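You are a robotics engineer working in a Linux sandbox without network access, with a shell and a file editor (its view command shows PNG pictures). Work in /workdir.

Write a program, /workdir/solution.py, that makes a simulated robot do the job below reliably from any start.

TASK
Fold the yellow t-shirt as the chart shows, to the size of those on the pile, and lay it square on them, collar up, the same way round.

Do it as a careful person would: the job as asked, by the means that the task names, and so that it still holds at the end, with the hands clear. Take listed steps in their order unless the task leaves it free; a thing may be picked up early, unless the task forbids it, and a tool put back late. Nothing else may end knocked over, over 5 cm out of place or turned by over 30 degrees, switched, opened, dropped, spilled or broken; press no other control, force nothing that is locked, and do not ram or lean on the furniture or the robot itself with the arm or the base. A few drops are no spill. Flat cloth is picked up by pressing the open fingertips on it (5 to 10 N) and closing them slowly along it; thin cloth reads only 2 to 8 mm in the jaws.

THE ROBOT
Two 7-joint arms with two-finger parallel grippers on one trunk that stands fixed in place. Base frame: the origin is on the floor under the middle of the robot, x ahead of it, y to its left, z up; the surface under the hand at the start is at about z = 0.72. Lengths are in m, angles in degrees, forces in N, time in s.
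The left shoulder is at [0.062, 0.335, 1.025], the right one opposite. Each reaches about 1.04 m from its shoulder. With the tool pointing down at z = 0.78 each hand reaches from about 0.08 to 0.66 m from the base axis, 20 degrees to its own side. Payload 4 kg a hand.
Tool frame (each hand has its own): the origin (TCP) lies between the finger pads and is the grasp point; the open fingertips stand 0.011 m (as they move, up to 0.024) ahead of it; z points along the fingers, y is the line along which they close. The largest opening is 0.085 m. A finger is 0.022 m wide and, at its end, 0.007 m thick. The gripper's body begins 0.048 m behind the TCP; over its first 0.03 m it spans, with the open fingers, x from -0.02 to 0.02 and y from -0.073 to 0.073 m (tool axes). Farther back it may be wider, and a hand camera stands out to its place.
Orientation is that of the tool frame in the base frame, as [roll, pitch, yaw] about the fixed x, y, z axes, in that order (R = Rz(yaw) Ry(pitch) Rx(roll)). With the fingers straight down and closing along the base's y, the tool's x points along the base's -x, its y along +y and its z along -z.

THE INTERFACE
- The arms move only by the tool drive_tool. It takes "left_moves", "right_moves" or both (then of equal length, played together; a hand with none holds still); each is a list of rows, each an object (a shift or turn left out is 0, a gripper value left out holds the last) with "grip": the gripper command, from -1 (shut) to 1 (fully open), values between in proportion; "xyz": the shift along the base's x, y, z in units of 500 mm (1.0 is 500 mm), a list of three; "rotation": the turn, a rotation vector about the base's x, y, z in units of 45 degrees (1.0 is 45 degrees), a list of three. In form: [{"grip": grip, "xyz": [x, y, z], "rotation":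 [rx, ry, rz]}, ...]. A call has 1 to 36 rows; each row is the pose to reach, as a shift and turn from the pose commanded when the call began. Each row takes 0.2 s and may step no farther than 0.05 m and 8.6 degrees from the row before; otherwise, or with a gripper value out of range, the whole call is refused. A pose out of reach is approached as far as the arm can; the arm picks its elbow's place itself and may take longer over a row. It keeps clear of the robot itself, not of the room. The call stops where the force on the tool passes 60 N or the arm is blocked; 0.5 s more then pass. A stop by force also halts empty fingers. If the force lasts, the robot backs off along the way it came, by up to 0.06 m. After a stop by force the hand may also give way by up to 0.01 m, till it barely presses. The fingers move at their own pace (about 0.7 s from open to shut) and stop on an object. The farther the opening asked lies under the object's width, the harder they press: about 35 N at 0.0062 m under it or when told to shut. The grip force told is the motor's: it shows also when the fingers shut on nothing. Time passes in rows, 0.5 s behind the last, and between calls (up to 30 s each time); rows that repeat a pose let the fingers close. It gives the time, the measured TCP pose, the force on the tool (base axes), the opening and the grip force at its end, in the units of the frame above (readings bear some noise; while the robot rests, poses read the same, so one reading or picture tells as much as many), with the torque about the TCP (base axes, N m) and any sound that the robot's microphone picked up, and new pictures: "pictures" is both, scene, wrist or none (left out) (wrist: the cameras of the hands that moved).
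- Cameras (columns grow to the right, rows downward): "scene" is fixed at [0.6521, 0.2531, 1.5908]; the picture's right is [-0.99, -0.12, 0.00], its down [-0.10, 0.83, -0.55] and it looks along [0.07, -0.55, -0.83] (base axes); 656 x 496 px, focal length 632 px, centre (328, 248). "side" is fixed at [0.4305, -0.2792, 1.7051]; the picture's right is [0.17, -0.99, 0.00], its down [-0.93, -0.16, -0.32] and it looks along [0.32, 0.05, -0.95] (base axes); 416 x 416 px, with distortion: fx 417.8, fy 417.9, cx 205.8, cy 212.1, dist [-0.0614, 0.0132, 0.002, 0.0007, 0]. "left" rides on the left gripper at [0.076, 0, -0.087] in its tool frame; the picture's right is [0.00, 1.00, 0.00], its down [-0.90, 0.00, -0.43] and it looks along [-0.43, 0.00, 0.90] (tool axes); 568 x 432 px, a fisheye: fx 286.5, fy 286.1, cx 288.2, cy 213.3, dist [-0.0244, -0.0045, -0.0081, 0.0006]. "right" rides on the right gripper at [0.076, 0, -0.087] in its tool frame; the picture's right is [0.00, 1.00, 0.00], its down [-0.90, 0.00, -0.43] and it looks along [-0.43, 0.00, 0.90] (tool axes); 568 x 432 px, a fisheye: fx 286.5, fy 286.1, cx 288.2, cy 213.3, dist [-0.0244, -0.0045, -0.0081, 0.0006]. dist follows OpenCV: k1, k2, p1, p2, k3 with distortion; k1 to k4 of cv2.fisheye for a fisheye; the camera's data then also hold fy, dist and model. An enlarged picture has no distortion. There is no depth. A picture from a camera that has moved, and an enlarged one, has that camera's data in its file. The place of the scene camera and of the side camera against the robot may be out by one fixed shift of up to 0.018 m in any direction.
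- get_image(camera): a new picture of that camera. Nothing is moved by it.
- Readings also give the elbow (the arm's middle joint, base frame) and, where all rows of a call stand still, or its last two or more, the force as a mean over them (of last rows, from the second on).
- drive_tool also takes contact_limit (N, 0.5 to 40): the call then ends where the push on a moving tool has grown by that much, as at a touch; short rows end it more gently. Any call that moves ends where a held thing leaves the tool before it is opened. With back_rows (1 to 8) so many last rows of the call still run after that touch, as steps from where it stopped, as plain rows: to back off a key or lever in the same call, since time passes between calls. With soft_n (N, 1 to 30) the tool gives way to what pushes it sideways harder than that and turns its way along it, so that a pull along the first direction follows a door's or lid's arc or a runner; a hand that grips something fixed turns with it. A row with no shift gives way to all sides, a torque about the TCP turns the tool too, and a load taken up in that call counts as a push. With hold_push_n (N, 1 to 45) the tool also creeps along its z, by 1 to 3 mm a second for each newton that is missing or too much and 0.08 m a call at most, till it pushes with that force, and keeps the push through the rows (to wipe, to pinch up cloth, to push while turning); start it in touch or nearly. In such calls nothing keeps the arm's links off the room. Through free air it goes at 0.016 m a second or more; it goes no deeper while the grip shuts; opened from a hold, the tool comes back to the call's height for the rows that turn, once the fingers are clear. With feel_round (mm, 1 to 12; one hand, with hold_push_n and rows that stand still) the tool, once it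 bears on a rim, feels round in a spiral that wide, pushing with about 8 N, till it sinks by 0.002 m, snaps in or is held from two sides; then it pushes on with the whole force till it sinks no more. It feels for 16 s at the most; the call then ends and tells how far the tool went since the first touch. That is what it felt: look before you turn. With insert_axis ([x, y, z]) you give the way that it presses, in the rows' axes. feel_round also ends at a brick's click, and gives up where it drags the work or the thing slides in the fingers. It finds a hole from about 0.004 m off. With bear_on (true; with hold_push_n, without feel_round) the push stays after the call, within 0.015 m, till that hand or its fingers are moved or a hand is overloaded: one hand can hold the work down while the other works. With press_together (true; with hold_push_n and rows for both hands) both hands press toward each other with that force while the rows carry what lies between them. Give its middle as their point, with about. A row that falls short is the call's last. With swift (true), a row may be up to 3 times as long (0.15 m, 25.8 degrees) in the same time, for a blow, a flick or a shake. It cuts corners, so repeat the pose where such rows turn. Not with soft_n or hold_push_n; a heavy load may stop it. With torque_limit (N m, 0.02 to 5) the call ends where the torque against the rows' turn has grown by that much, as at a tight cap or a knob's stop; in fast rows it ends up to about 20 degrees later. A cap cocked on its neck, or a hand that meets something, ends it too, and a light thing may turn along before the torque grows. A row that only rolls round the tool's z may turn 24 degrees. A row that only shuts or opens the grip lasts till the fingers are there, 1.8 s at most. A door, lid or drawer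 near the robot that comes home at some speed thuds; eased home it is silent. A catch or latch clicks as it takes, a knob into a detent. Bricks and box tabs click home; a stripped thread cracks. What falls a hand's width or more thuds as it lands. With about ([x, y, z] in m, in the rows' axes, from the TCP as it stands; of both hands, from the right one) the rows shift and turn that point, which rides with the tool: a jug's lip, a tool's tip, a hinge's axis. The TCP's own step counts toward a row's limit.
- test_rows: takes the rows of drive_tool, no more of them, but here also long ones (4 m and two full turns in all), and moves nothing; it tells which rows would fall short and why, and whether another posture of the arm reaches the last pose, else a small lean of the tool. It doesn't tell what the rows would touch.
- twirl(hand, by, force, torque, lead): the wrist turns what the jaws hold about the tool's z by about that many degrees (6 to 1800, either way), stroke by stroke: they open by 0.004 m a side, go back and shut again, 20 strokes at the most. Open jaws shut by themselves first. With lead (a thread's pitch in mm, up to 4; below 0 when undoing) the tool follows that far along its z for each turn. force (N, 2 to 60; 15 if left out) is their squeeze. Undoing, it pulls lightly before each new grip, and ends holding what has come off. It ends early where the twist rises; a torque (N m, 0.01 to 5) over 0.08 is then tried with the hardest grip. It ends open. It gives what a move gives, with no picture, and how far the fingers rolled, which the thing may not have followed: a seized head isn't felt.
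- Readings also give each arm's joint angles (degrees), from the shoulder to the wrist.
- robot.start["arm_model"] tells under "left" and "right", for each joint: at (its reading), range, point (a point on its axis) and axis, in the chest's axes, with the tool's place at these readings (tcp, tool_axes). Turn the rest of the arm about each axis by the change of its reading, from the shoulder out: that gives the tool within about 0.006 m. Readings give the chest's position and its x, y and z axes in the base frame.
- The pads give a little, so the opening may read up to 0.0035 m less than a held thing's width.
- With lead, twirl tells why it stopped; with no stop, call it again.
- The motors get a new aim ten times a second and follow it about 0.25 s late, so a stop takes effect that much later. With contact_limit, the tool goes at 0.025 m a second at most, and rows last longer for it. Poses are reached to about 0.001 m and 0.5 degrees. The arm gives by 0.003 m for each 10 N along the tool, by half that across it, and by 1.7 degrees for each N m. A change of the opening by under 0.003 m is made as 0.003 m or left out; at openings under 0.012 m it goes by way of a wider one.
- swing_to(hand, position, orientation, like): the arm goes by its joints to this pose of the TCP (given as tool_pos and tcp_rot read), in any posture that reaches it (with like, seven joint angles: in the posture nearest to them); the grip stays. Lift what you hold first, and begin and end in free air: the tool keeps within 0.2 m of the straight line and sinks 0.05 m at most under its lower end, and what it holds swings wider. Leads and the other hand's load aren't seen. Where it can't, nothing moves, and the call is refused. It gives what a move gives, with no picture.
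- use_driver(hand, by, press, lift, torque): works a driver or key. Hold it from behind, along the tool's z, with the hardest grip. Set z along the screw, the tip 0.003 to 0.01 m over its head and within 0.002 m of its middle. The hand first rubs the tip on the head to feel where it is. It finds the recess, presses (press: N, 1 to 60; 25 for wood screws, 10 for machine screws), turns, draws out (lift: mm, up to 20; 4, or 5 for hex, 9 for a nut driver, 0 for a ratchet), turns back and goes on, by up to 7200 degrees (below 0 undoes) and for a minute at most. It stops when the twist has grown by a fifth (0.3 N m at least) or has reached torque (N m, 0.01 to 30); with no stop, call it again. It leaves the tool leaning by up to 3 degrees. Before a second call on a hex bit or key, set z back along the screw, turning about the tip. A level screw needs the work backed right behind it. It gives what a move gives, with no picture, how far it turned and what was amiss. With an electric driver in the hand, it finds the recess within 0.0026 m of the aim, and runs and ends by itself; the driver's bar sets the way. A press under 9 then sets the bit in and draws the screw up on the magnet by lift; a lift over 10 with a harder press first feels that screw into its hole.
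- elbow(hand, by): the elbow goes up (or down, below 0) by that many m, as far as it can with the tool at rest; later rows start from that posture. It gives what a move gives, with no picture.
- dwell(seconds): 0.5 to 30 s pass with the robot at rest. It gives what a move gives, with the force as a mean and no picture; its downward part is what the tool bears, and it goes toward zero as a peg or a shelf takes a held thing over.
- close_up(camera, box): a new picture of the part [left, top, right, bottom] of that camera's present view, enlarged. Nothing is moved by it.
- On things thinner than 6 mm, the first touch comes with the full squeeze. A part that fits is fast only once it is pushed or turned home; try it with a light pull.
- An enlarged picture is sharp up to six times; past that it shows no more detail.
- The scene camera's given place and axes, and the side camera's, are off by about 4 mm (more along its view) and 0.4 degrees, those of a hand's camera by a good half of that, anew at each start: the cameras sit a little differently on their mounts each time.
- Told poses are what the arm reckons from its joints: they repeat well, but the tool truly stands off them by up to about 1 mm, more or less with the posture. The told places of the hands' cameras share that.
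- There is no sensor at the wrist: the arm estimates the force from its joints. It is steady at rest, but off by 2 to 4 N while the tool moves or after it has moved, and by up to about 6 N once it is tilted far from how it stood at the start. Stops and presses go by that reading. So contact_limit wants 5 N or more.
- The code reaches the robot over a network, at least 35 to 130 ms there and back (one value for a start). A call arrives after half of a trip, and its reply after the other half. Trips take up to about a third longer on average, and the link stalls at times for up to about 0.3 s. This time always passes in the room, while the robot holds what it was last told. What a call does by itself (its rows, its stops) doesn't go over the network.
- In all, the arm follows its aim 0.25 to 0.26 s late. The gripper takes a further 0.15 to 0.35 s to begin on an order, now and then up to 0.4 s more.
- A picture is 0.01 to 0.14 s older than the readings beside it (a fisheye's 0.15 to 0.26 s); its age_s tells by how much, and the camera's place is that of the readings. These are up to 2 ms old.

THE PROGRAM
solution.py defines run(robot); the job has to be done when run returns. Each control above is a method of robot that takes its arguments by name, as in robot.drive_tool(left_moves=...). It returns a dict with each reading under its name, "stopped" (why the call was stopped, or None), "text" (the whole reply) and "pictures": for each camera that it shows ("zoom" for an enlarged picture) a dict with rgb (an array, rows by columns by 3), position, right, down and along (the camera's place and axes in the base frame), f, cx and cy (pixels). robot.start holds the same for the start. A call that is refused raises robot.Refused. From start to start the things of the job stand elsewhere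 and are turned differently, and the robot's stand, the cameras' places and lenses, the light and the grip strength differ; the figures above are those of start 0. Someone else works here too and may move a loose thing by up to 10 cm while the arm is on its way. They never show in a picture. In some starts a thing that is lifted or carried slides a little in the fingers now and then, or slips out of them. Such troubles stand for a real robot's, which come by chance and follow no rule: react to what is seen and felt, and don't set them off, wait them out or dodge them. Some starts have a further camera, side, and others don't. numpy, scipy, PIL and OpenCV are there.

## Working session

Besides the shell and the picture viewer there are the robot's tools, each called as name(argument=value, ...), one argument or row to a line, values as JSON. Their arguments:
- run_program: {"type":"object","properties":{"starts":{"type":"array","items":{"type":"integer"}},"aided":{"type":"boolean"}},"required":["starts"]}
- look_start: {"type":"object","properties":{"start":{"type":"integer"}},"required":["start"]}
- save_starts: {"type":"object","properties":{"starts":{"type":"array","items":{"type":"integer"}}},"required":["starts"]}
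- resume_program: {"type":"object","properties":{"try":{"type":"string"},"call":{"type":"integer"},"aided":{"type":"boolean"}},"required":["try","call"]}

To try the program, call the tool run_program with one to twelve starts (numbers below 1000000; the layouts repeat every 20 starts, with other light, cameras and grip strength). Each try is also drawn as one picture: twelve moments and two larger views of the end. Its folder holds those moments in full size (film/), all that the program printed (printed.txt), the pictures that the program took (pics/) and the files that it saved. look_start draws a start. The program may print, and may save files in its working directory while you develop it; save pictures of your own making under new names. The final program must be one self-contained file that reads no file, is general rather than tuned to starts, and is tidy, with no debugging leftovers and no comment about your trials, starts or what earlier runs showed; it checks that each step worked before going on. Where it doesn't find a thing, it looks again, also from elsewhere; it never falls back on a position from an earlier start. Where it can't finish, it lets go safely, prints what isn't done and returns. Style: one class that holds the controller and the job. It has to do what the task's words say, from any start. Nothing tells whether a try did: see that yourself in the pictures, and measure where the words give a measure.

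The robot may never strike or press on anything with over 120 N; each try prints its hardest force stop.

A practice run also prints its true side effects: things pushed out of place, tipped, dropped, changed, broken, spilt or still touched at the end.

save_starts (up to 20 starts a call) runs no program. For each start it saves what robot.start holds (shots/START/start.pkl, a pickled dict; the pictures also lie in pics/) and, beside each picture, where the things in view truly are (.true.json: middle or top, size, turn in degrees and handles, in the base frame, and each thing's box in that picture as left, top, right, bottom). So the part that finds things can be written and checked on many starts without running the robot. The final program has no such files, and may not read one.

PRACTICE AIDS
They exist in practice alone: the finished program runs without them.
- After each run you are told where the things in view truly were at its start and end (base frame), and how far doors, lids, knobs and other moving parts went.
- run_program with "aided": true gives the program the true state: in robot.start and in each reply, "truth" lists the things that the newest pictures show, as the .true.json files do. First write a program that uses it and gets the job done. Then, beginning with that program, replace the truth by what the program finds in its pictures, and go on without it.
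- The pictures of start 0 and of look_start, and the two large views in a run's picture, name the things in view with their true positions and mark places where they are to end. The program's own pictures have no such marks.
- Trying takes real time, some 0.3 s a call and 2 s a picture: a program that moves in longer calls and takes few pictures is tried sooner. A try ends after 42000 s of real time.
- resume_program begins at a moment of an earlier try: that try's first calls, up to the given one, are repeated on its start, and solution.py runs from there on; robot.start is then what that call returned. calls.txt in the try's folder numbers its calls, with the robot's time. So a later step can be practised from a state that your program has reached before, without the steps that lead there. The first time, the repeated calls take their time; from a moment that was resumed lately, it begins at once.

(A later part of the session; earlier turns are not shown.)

View /tmp/a.png

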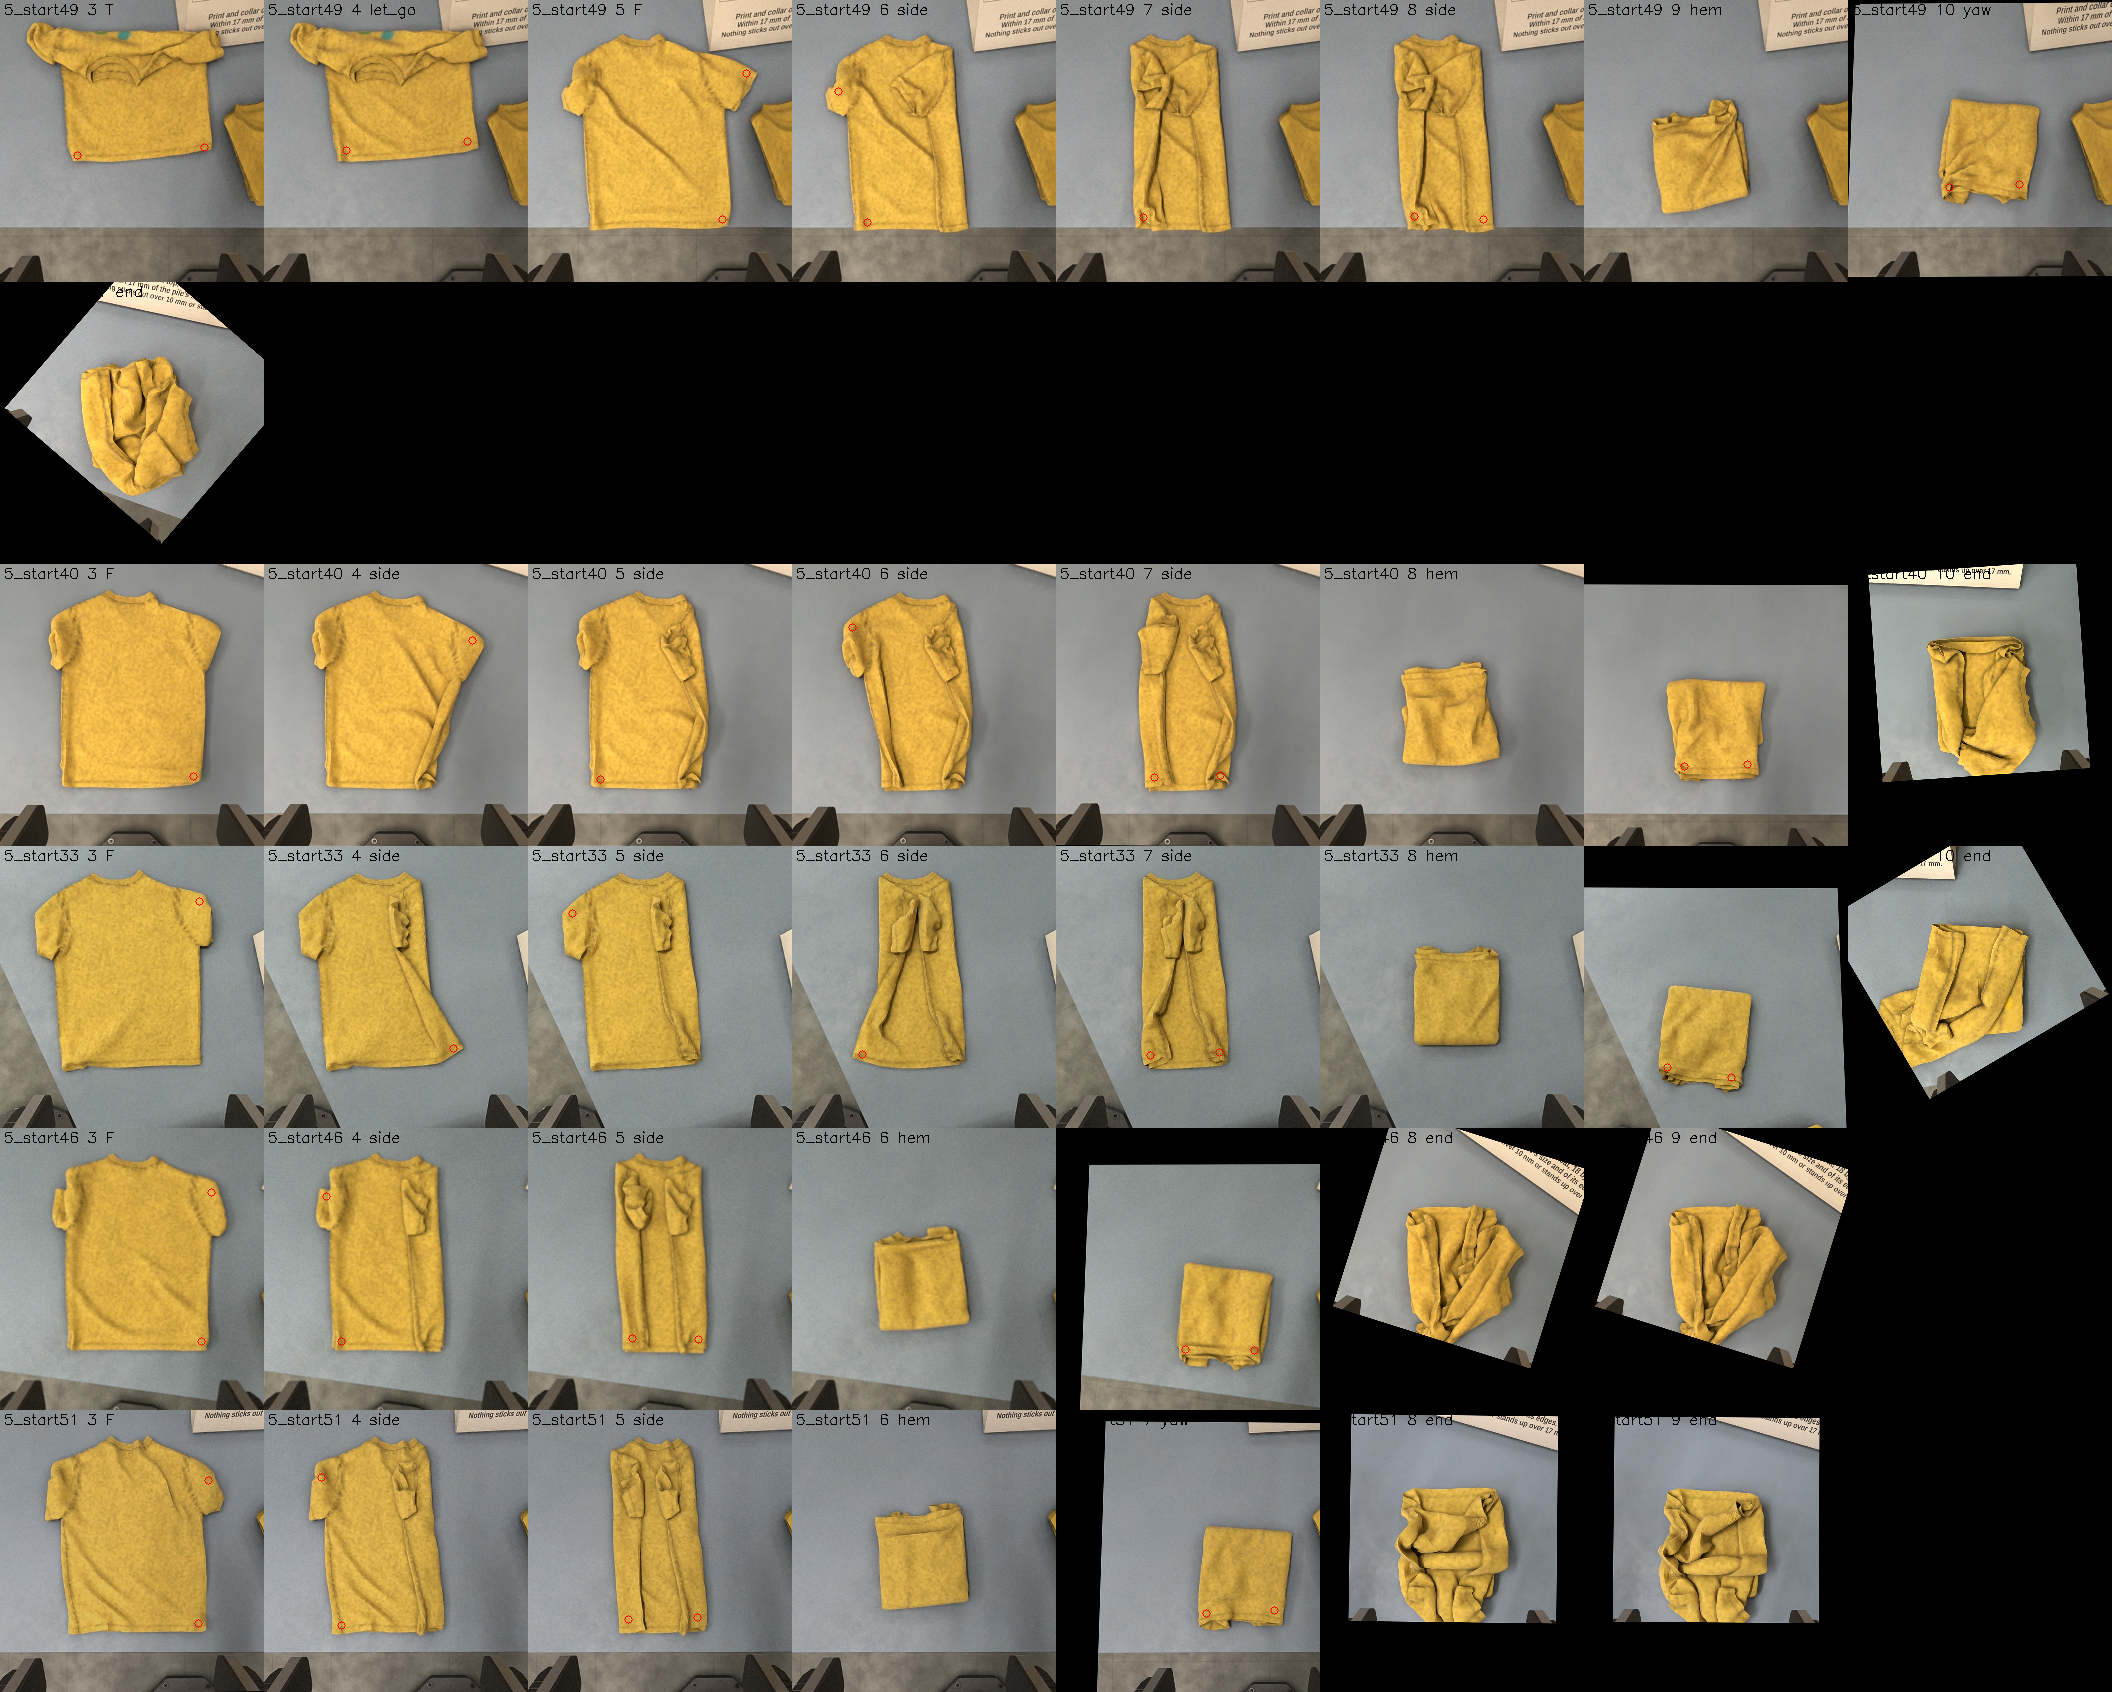

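```bash
cd /workdir; for s in 49 56 40 33 46 51; do echo "=== $s"; grep -A8 '^TRANSFER' runs/015_start$s/log.txt | grep -v look_ | cut -c1-200;  grep -A4 '^STRIP' runs/015_start$s/log.txt | grep -v 'look_\|approach' | cut -c1-200; grep 'TRUTH \(hem\|yaw\)' runs/015_start$s/log.txt; done; ls runs/015_start51/pics | tr '\n' ' '
```

```text
=== 49
TRANSFER r (.064,-.075) h0.012 f90 s(21,24) l (.081,.077) h0.012 f90 s(-6,-17)
GRIPS r f85 s(10,25) l f85 s(6,-15)
 approach 18r 22s t=219 R(.593,.302,.758) F(1,-0,0) w62.0 J(36,74,-36,41,29,45,30) L(.586,.454,.752) F(0,-0,-0) w62.4 J(-8,51,25,88,-46,54,-29)
 pinch 11r 68s t=222 R(.619,.300,.727) F(1,1,5) w4.1 J(36,79,-36,34,29,47,33) L(.613,.452,.725) F(-3,-0,5) w3.6 J(-8,56,25,83,-46,54,-31)
 turn_over 26r 145s t=228 L(.552,.112,.988) F(-1,0,1) w3.6 J(42,28,39,82,-30,70,-108) R(.603,-.031,.974) F(0,0,-1) w3.6 J(-4,56,-57,51,19,83,74)
 turn_over 15r 86s t=231 L(.748,.181,.777) F(-1,0,1) w3.6 J(12,69,29,40,-46,78,-98) R(.783,.032,.781) F(-0,-1,2) w4.1 J(3,76,-52,41,30,51,84)
 turn_over 6r 47s t=233 L(.774,.191,.821) F(-1,-1,-0) w50.0 J(12,65,29,42,-46,75,-98) R(.809,.042,.834) F(1,-0,-1) w50.4 J(4,76,-54,35,28,54,86)
OVER (40,32,3,10) False
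STRIP (.729,.406,4.158) (.419,.191) over (10,2,13,4)
GRIPS r f94 s(2,26) l f94 s(5,-14)
 pinch 11r 70s t=180 R(.543,.319,.728) F(0,-1,5) w4.3 J(35,78,-42,41,30,48,38) L(.549,.470,.724) F(-3,1,5) w2.8 J(-12,51,22,94,-44,48,-34)
 fold_hem 16r 128s t=184 L(.549,.470,.886) F(-2,0,1) w2.8 J(-8,40,29,81,-32,74,-50) R(.560,.319,.891) F(0,-1,-1) w4.1 J(31,59,-40,61,36,32,27)
TRUTH hem open 0.27 top 0.762 own ['(.282,.002)', '(.239,.099)', '(.136,.078)', '(.147,.061)'] neck (.249,.041)
TRUTH yaw open 0.28 top 0.761 own ['(.055,.046)', '(.072,-.059)', '(.178,-.068)', '(.171,-.047)'] neck (.079,-.002)
=== 56
TRANSFER r (.059,-.067) h0.012 f90 s(16,30) l (.077,.081) h0.012 f90 s(12,-15)
GRIPS r f90 s(7,26) l f90 s(7,-14)
 approach 18r 15s t=262 R(.560,.333,.758) F(1,2,2) w63.5 J(38,76,-39,38,31,48,32) L(.538,.480,.751) F(1,1,1) w61.2 J(-10,48,28,97,-49,51,-24)
 pinch 11r 66s t=265 R(.587,.333,.729) F(2,4,4) w4.9 J(38,80,-39,31,31,49,36) L(.567,.480,.725) F(1,1,4) w2.3 J(-10,53,27,92,-51,51,-25)
 turn_over 23r 140s t=271 L(.608,.194,.985) F(2,-0,-0) w2.3 J(23,37,36,68,-36,84,-79) R(.610,.045,.969) F(2,3,-1) w4.9 J(1,52,-54,59,20,67,51)
 turn_over 15r 86s t=275 L(.812,.197,.778) F(1,-1,2) w2.3 J(13,68,31,43,-48,66,-77) R(.796,.048,.781) F(1,2,-0) w4.9 J(6,76,-47,41,26,47,66)
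 turn_over 6r 35s t=278 L(.839,.197,.827) F(4,-1,1) w49.9 J(12,68,32,34,-46,70,-81) R(.824,.048,.832) F(2,3,0) w50.5 J(5,76,-52,35,28,50,68)
OVER (78,-1,-7,80) False
STRIP (.699,.472,4.653) (.425,.184) over (5,1,11,3)
GRIPS r f95 s(2,30) l f95 s(5,-14)
 pinch 11r 97s t=221 R(.516,.387,.729) F(1,3,4) w3.5 J(41,82,-48,31,34,49,37) L(.514,.529,.725) F(-1,-0,7) w3.2 J(-20,50,21,95,-42,49,-28)
 fold_hem 16r 142s t=226 L(.521,.528,.888) F(3,-0,0) w3.2 J(-17,38,27,83,-31,73,-42) R(.533,.386,.894) F(2,3,0) w3.2 J(41,59,-33,59,43,26,14)
TRUTH hem open 0.27 top 0.765 own ['(.286,.020)', '(.251,.093)', '(.185,.108)', '(.171,.034)'] neck (.271,.016)
TRUTH yaw open 0.27 top 0.757 own ['(.058,-.011)', '(.081,-.089)', '(.143,-.112)', '(.168,-.043)'] neck (.074,-.009)
=== 40
TRANSFER l (.055,.070) h0.047 f-90 s(54,-42) r (.067,-.070) h0.012 f-90 s(7,11)
GRIPS r f-90 s(7,14) l f-90 s(7,-26)
 approach 14r 15s t=195 R(.568,-.069,.757) F(-0,2,3) w62.4 J(26,46,9,95,-33,32,-84) L(.564,.071,.759) F(-2,3,-0) w60.7 J(-7,52,-34,99,7,20,71)
 pinch 11r 112s t=197 R(.595,-.069,.727) F(-1,-1,8) w7.9 J(25,51,8,91,-34,31,-82) L(.592,.070,.729) F(-1,1,9) w4.8 J(-7,57,-33,95,9,20,73)
 turn_over 28r 261s t=204 L(.595,-.349,.988) F(-2,1,-0) w4.3 J(34,58,-34,42,10,44,57) R(.561,-.484,.975) F(-0,2,0) w7.2 J(-16,34,20,71,-25,83,-66)
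 turn_over 16r 147s t=208 L(.770,-.393,.818) F(-3,2,0) w4.3 J(36,87,-33,28,19,0,68) R(.748,-.532,.777) F(-1,2,3) w7.2 J(-16,66,18,42,-30,71,-71)
 turn_over 6r 57s t=210 L(.787,-.397,.894) F(-0,2,5) w49.9 J(37,85,-36,20,20,10,69) R(.775,-.539,.825) F(-1,0,1) w49.9 J(-16,65,20,36,-29,73,-74)
OVER (51,15,7,10) False
STRIP (.748,.004,.549) (.415,.199) over (2,8,14,5)
GRIPS r f91 s(4,26) l f91 s(4,-14)
 pinch 11r 96s t=159 R(.571,-.070,.727) F(-3,2,6) w4.8 J(-4,55,-28,95,-6,24,85) L(.567,.075,.726) F(-3,-1,5) w4.8 J(30,50,16,93,-42,36,-76)
 fold_hem 16r 151s t=162 L(.573,.075,.882) F(-2,2,-1) w4.3 J(36,39,26,82,-31,60,-90) R(.575,-.071,.884) F(2,0,2) w4.8 J(-2,42,-27,83,-6,51,76)
TRUTH hem open 0.27 top 0.76 own ['(.271,-.038)', '(.260,.063)', '(.184,.101)', '(.170,-.036)'] neck (.254,.004)
TRUTH yaw open 0.27 top 0.759 own ['(.020,.055)', '(.026,-.045)', '(.097,-.092)', '(.118,.046)'] neck (.037,.012)
=== 33
TRANSFER l (.049,.073) h0.046 f-90 s(57,-17) r (.073,-.070) h0.012 f-90 s(-9,13)
GRIPS l f-77 s(13,-24) r f-77 s(4,15)
 approach 12r 18s t=209 L(.553,-.205,.759) F(-2,0,-2) w61.5 J(29,60,-29,75,36,26,8) R(.581,-.346,.751) F(1,-0,0) w61.5 J(-22,49,-17,94,-5,38,-62)
 pinch 11r 105s t=212 L(.580,-.200,.727) F(-0,-2,2) w4.9 J(27,64,-30,71,37,26,12) R(.609,-.340,.726) F(-0,-2,5) w4.1 J(-20,53,-16,87,-5,40,-62)
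 turn_over 28r 187s t=218 L(.440,-.369,.980) F(-0,-1,1) w4.1 J(36,63,-60,39,31,63,81) R(.321,-.449,.981) F(2,-0,0) w3.5 J(-37,-3,5,120,-17,61,-97)
 turn_over 15r 101s t=222 L(.539,-.515,.815) F(1,-2,0) w4.1 J(44,83,-46,38,48,11,75) R(.433,-.615,.777) F(-1,2,0) w3.5 J(-45,44,4,94,-22,52,-83)
 turn_over 6r 39s t=224 L(.554,-.538,.882) F(1,0,-0) w49.9 J(48,80,-42,32,48,11,72) R(.448,-.638,.826) F(-0,1,-0) w50.5 J(-46,42,4,86,-19,61,-86)
OVER (62,1,-4,107) False
STRIP (.809,-.216,22.823) (.415,.177) over (1,4,11,8)
GRIPS l f-67 s(14,-22) r f-67 s(-2,15)
 pinch 11r 73s t=171 L(.614,-.214,.727) F(0,-2,3) w3.5 J(30,67,-26,61,29,31,10) R(.673,-.354,.724) F(0,-1,1) w4.1 J(-10,62,-1,62,-15,61,-49)
 fold_hem 16r 123s t=175 L(.615,-.214,.884) F(-2,0,-1) w3.5 J(30,53,-28,62,26,40,10) R(.674,-.353,.891) F(1,-1,0) w4.1 J(-12,45,-2,66,-15,66,-51)
TRUTH hem open 0.26 top 0.763 own ['(.280,-.060)', '(.277,.041)', '(.173,.015)', '(.168,-.043)'] neck (.268,.002)
TRUTH yaw open 0.26 top 0.761 own ['(-.022,.095)', '(-.030,-.006)', '(.073,.004)', '(.085,.063)'] neck (-.018,.030)
=== 46
TRANSFER l (.076,.077) h0.012 f-90 s(-4,-37) r (.062,-.074) h0.012 f-90 s(6,7)
GRIPS r f-87 s(7,14) l f-87 s(9,-26)
 approach 15r 14s t=172 R(.554,-.069,.757) F(2,0,-1) w62.3 J(15,46,-10,97,-9,26,-101) L(.536,.081,.759) F(-1,-0,-3) w62.3 J(-9,51,-36,107,17,14,59)
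 pinch 11r 87s t=175 R(.582,-.068,.728) F(-2,-1,8) w4.4 J(14,51,-10,92,-7,27,-101) L(.564,.081,.726) F(-3,2,3) w3.2 J(-9,56,-35,102,18,15,61)
 turn_over 26r 250s t=182 L(.520,-.269,.985) F(-2,0,-3) w3.2 J(38,50,-29,47,16,62,12) R(.573,-.411,.970) F(1,0,-0) w4.0 J(-22,39,-13,63,-2,88,-58)
 turn_over 15r 145s t=186 L(.710,-.198,.780) F(-1,1,-1) w3.2 J(18,75,-40,42,13,43,41) R(.750,-.345,.777) F(-1,-1,2) w4.0 J(-9,65,-9,45,-1,69,-64)
 turn_over 6r 76s t=188 L(.736,-.189,.824) F(0,2,-0) w50.0 J(18,74,-39,36,13,47,41) R(.775,-.336,.823) F(1,0,-1) w49.6 J(-7,64,-8,39,-2,72,-65)
OVER (65,43,-3,-1) False
STRIP (.767,.103,10.463) (.420,.188) over (6,2,14,4)
GRIPS r f100 s(-1,26) l f100 s(7,-13)
 pinch 11r 88s t=133 R(.596,-.001,.728) F(-2,-1,4) w3.6 J(-5,68,-48,79,29,39,63) L(.578,.142,.725) F(-2,0,4) w4.0 J(23,49,16,98,-46,33,-75)
 fold_hem 16r 197s t=138 L(.584,.142,.887) F(-2,1,-1) w4.0 J(28,39,27,80,-32,66,-93) R(.610,.000,.890) F(-0,-1,-0) w3.6 J(-7,52,-53,78,25,48,61)
TRUTH hem open 0.27 top 0.761 own ['(.281,-.018)', '(.258,.060)', '(.190,.041)', '(.174,-.053)'] neck (.261,.008)
TRUTH yaw open 0.27 top 0.761 own ['(-.020,-.032)', '(-.012,-.110)', '(.057,-.111)', '(.091,-.019)'] neck (-.004,-.062)
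=== 51
TRANSFER l (.081,.077) h0.012 f-90 s(-5,-33) r (.065,-.071) h0.012 f-90 s(14,5)
GRIPS r f-92 s(8,14) l f-92 s(6,-26)
 approach 17r 16s t=173 R(.543,.087,.756) F(0,-1,2) w61.2 J(40,51,4,83,-16,32,-118) L(.533,.236,.753) F(0,-0,-1) w63.7 J(-16,46,-14,107,-37,29,132)
 pinch 11r 95s t=176 R(.571,.088,.729) F(-3,-0,8) w6.5 J(37,55,2,78,-16,33,-116) L(.563,.234,.726) F(-2,-0,2) w3.2 J(-14,50,-12,102,-37,31,132)
 turn_over 25r 207s t=182 L(.569,-.079,.990) F(0,0,-1) w2.9 J(34,33,6,73,-23,56,51) R(.617,-.217,.974) F(-1,0,0) w6.1 J(3,42,-3,55,-11,88,-75)
 turn_over 15r 160s t=186 L(.764,-.012,.779) F(0,1,-1) w2.9 J(12,70,-3,41,-33,59,72) R(.798,-.155,.776) F(-1,1,2) w5.0 J(11,66,1,43,-10,59,-77)
 turn_over 6r 44s t=188 L(.790,-.002,.825) F(-0,1,-1) w50.4 J(10,70,-4,36,-33,62,73) R(.824,-.145,.827) F(-0,-0,1) w50.0 J(11,66,2,34,-9,64,-79)
OVER (75,16,-3,18) False
STRIP (.730,.282,3.796) (.414,.186) over (8,5,12,3)
GRIPS r f94 s(3,26) l f94 s(5,-14)
 pinch 11r 91s t=135 R(.555,.193,.726) F(-1,1,3) w3.6 J(21,68,-38,67,26,34,42) L(.549,.346,.725) F(-2,-1,6) w3.6 J(-2,47,16,103,-46,39,-43)
 fold_hem 16r 141s t=139 L(.548,.346,.880) F(0,0,-1) w3.6 J(3,40,25,82,-29,75,-65) R(.559,.194,.884) F(-2,0,1) w3.6 J(18,52,-42,72,25,38,39)
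TRUTH hem open 0.27 top 0.759 own ['(.299,-.056)', '(.278,.059)', '(.169,.065)', '(.149,-.042)'] neck (.267,-.011)
TRUTH yaw open 0.27 top 0.76 own ['(.019,-.049)', '(.027,-.162)', '(.129,-.192)', '(.165,-.086)'] neck (.047,-.099)
000_left.json 000_left.png 000_right.json 000_right.png 000_scene.json 000_scene.png 000_side.json 000_side.png 005_left.json 005_left.png 006_right.json 006_right.png 008_left.json 008_left.png 009_right.json 009_right.png 012_left.json 012_left.png 013_zoom.json 013_zoom.png 023_left.json 023_left.png 024_zoom.json 024_zoom.png 034_left.json 034_left.png 035_zoom.json 035_zoom.png 045_left.json 045_left.png 046_zoom.json 046_zoom.png 051_right.json 051_right.png 052_left.json 052_left.png 054_scene.json 054_scene.png 059_left.json 059_left.png 060_zoom.json 060_zoom.png 065_right.json 065_right.png 066_left.json 066_left.png 067_scene.json 067_scene.png 070_left.json 070_left.png 071_zoom.json 071_zoom.png 076_right.json 076_right.png 079_left.json 079_left.png 080_right.json 080_right.png 081_scene.json 081_scene.png 084_left.json 084_left.png 085_zoom.json 085_zoom.png 093_left.json 093_left.png 094_zoom.json 094_zoom.png 096_right.json 096_right.png 103_left.json 103_left.png 104_right.json 104_right.png 105_scene.json 105_scene.png 108_right.json 108_right.png 109_zoom.json 109_zoom.png 111_right.json 111_right.png 114_right.json 114_right.png 115_scene.json 115_scene.png 122_right.json 122_right.png 123_zoom.json 123_zoom.png 
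```

```bash
cd /workdir; ls; wc -l src/*.py; cat src/00_head.py
```

```text
dev
old
pics
runs
shots
solution.py
src
start0
  225 src/00_head.py
  273 src/10_vision.py
  121 src/20_motion.py
   77 src/30_survey.py
  266 src/40_spread.py
  265 src/50_fold.py
   20 src/60_job.py
 1247 total
"""Spread a crumpled t-shirt, fold it as the chart shows and lay it on the pile."""
import math
from collections import namedtuple

import cv2
import numpy as np
from scipy import ndimage, optimize
from scipy.spatial.transform import Rotation

TABLE_Z = 0.72
HANDS = ("left", "right")
SIDE = {"left": 1, "right": -1}
OTHER = {"left": "right", "right": "left"}
SHOULDER = {"left": np.array([0.06, 0.33, 1.025]), "right": np.array([0.06, -0.33, 1.025])}
UPPER_ARM, FOREARM, WRIST_TO_TIP = 0.4208, 0.3143, 0.3333
CAMERA_ON_TOOL = np.array([0.076, 0.0, -0.087])
CAMERA_TILT = 25.4
WIDE = 0.085
PRESS = 0.0007
UP = np.array([0.0, 0.0, 1.0])

PILE_SIZE = (0.229, 0.189)
PILE_HEIGHT = 0.041
# The left half of a folded shirt's outline, as (toward the collar, to the left) from its middle.
FOLDED = np.array([(-0.112, 0), (-0.108, 0.083), (0.092, 0.093), (0.101, 0.065), (0.114, 0.048), (0.102, 0)])
SHIRT_LENGTH = 0.447
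SHIRT_HALF = 0.155
SLEEVE_TIP = (0.338, 0.26)
HANG_HEIGHT = 0.48
CREASE = 0.092
RELEASE_LEAN = 0
MOST_LAYS = 14
MOST_FOLDINGS = 4
# The left half of the flat shirt's body, as (from the hem, from the middle): hem, armpit, shoulder, collar.
BODY = np.array([(0, 0), (0, SHIRT_HALF), (0.262, SHIRT_HALF), (0.398, 0.13), (0.432, 0.055), (SHIRT_LENGTH, 0.045), (0.436, 0)])
SHIRT = np.vstack([BODY[:3], [(0.25, 0.22), SLEEVE_TIP], BODY[3:]])
PRINT_AT = (0.305, 0.02)

# A hand's pose: the point between its fingertips; the heading of its camera when it stands upright; its slant
# (where the fingers point, as a level vector in degrees); its opening; the longest step of a row on the way there.
Pose = namedtuple("Pose", "tip facing slant width step", defaults=(0.045,))
SLANTS = np.array([(x, y) for x in range(-99, 100, 3) for y in range(-99, 100, 3) if x * x + y * y <= 100 ** 2], float)

# The table seen from straight above, as masks on a grid whose cell [i, j] lies at origin + res * (i, j).
View = namedtuple("View", "origin res seen table cloth ink")
# The shirt in such a view: its mask, the places of the mask's cells, its area and the place of its print, if that shows.
Sight = namedtuple("Sight", "view mask points area ink")
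# A folded shirt: the rectangle that it fills, and the places (ahead, left) of its cells in that rectangle's frame.
Box = namedtuple("Box", "frame length width points")

# A way of spreading the shirt by two corners: how far in from their tips they are pinched and how far the inner finger
# draws; how far the hands turn toward each other, and part as they let go; half their greatest distance; where in the
# lane the near end comes to lie; whether the hands lay the shirt away from the robot; and how far they first swing it out.
Style = namedtuple("Style", "inset draw toe_in splay widest near away swing")
BY_HEAP = Style(0.018, 0.020, 20, 0, 0.20, 0.05, False, 0)
BY_CORNERS = Style(0.013, 0.016, 20, 0, 0.21, 0.02, False, 0)
BY_TOP = Style(0.013, 0.016, 20, 0, 0.21, -0.10, True, 0)
BY_HEM = Style(0.016, 0.012, 0, 40, 0.17, 0.032, False, 0.144)

# Ways of letting go, as rows of (way onward, rise, opening): one strokes the cloth's edge down, one lets it drop.
STROKE = ((0.002, 0, 0.028), (0.004, 0, 0.028), (0.006, 0, 0.028), (0.02, 0.001, 0.028), (0.04, 0.004, 0.028), (0.045, 0.04, 0.028))
DROP = ((0.002, 0, 0.02), (0.004, 0, 0.02), (0.007, 0, 0.02), (0.016, 0.002, 0.036), (0.024, 0.008, 0.05), (0.028, 0.045, 0.05))


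class Setback(Exception):
    """A step did not work; the shirt has to be looked at afresh."""


class Miss(Setback):
    """The fingers closed without the cloth, which still lies much as it did."""


class OutOfReach(Setback):
    """No pose was found for a step, so nothing has moved."""


def first_possible(plan, choices):
    """The plan for the first of these choices that is within reach."""
    for choice in choices[:-1]:
        try:
            return plan(choice)
        except OutOfReach:
            continue
    return plan(choices[-1])


def unit(v):
    v = np.asarray(v, float)
    return v / np.linalg.norm(v)


def along(angle):
    return np.array([math.cos(math.radians(angle)), math.sin(math.radians(angle))])


def angle_of(v):
    return math.degrees(math.atan2(v[1], v[0]))


def wrap(angle):
    return (angle + 180) % 360 - 180


def left_of(v):
    return np.array([-v[1], v[0]])


def place(frame, s, t=0.0):
    """The point s ahead and t to the left in a frame (x, y, heading)."""
    ahead = along(frame[2])
    return np.asarray(frame[:2]) + np.multiply.outer(s, ahead) + np.multiply.outer(t, left_of(ahead))


def local(frame, points):
    """Points as (ahead, left) in a frame."""
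    ahead = along(frame[2])
    return (np.asarray(points) - frame[:2]) @ np.column_stack([ahead, left_of(ahead)])


def mirrored(frame, point):
    """A point's mirror image across the line that runs ahead in a frame."""
    return place(frame, *local(frame, point) * (1, -1))


def above(xy, height):
    return np.array([xy[0], xy[1], TABLE_Z + height])


def rotation_of(pose):
    slant = Rotation.from_rotvec([pose.slant[1], -pose.slant[0], 0], degrees=True)
    return slant * Rotation.from_euler("ZX", [pose.facing, 180], degrees=True)


def finger_lead(width):
    """How far the fingertips stand ahead of the TCP at this opening."""
    return float(np.interp(width, [0, 0.02, 0.04, 0.06, WIDE], [0.0239, 0.0237, 0.0225, 0.0188, 0.011]))


def tcp_of(pose):
    return pose.tip - rotation_of(pose).apply(UP) * finger_lead(pose.width)


def shifted(pose, by, **changes):
    return pose._replace(tip=pose.tip + by, **changes)


def blend(a, b, f):
    return Pose(*(start + (end - start) * f for start, end in zip(a, b)))


def height_of(pose):
    """How high the fingers' lowest corner is."""
    return pose.tip[2] - TABLE_Z - np.abs(rotation_of(pose).as_matrix()[2, :2]) @ [0.011, pose.width / 2 + 0.007]


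def resting(pose, xy, height, **changes):
    """The pose with the middle of the fingers over xy and their lowest corner this high."""
    pose = pose._replace(tip=above(xy, 0), **changes)
    return shifted(pose, UP * (height - height_of(pose)))


def bearing(hand, point):
    return angle_of(np.asarray(point)[:2] - SHOULDER[hand][:2])


def distance(hand, points):
    return np.linalg.norm(np.asarray(points)[..., :2] - SHOULDER[hand][:2], axis=-1)


def arm_axis(hand, tip, slants):
    """For each slant, points along the arm with its elbow up, the wrist's distance from the shoulder, and the points' radii."""
    tilt = np.radians(np.linalg.norm(slants, axis=-1, keepdims=True))
    fingers = np.hstack([np.radians(slants) * np.sinc(tilt / math.pi), -np.cos(tilt)])
    wrist = tip - fingers * WRIST_TO_TIP
    span = np.linalg.norm(wrist - SHOULDER[hand], axis=1, keepdims=True)
    ahead = (wrist - SHOULDER[hand]) / span
    upward = UP - ahead * ahead[:, 2:]
    cosine = np.clip((UPPER_ARM ** 2 + span ** 2 - FOREARM ** 2) / (2 * UPPER_ARM * span), -1, 1)
    elbow = SHOULDER[hand] + UPPER_ARM * (cosine * ahead + np.sqrt(1 - cosine ** 2) * upward / np.linalg.norm(upward, axis=1, keepdims=True))
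    points = [SHOULDER[hand] + (elbow - SHOULDER[hand]) * f for f in (0, 0.6, 0.8)]
    points += [elbow + (wrist - elbow) * f for f in (0, 0.25, 0.5, 0.75)]
    points += [tip - fingers * back for back in (WRIST_TO_TIP, 0.26, 0.19, 0.12, 0.06)]
    return np.stack(points, 1), span[:, 0], np.array([0.06] * 10 + [0.072, 0.04])


def strain(hand, tip, slants, other=None):
    """For each slant, how much the arm minds it at this point, beside the other hand's pose; infinite where it can't."""
    points, span, radii = arm_axis(hand, tip, slants)
    cost = np.where((span > 0.3) & (span < 0.726), 600 * np.maximum(span - 0.69, 0) + 300 * np.maximum(0.38 - span, 0), np.inf)
    if other:
        apart = np.linalg.norm(points[:, :, None] - arm_axis(OTHER[hand], other.tip, other.slant[None])[0][0], axis=-1)
        gap = (apart - radii - radii[:, None]).min((1, 2))
        cost += np.where(gap > 0, 800 * np.maximum(0.035 - gap, 0), np.inf)
    return cost


def reach(hand, xy, height, facing, slant, most=66, step=0.045, other=None):
    """A shut hand's pose over xy within the arm's reach, with a slant as near to this one as can be."""
    slants = SLANTS[np.linalg.norm(SLANTS, axis=1) <= most]
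    cost = strain(hand, above(xy, height + 0.008), slants, other) + np.linalg.norm(slants - slant, axis=1)
    if np.isinf(cost.min()):
        raise OutOfReach(f"the {hand} hand does not reach {np.round(xy, 2)}")
    return resting(Pose(None, facing, slants[np.argmin(cost)], 0.0, step), xy, height)


def far_first(spots):
    """The hands, beginning with the one that has to stretch more."""
    return sorted(spots, key=lambda hand: -distance(hand, spots[hand]))


def reach_together(wishes, most=66, step=0.045):
    """Poses for the hands' wishes (xy, height, facing, slant); the nearer hand makes way for the farther one."""
    poses = {}
    for hand in far_first({hand: wish[0] for hand, wish in wishes.items()}):
        poses[hand] = reach(hand, *wishes[hand], most, step, poses.get(OTHER[hand]))
    return poses


def gripper_points(pose):
    """Points on the outside of a gripper with its camera."""
    back = np.arange(0, 0.15, 0.012)
    half = np.interp(back, [0, 0.04, 0.065, 0.10, 0.15], [pose.width / 2 + 0.007, pose.width / 2 + 0.025, 0.072, 0.072, 0.045])
    thick = np.interp(back, [0.05, 0.07, 0.10, 0.12], [0.012, 0.022, 0.022, 0.045])
    points = [np.column_stack([x * thick, y * half, -back]) for x in (-1, 1) for y in (-1, -0.5, 0, 0.5, 1)]
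    return pose.tip + rotation_of(pose).apply(np.vstack([*points, [(0.10, y, -0.10) for y in (-0.03, 0, 0.03)]]))
```

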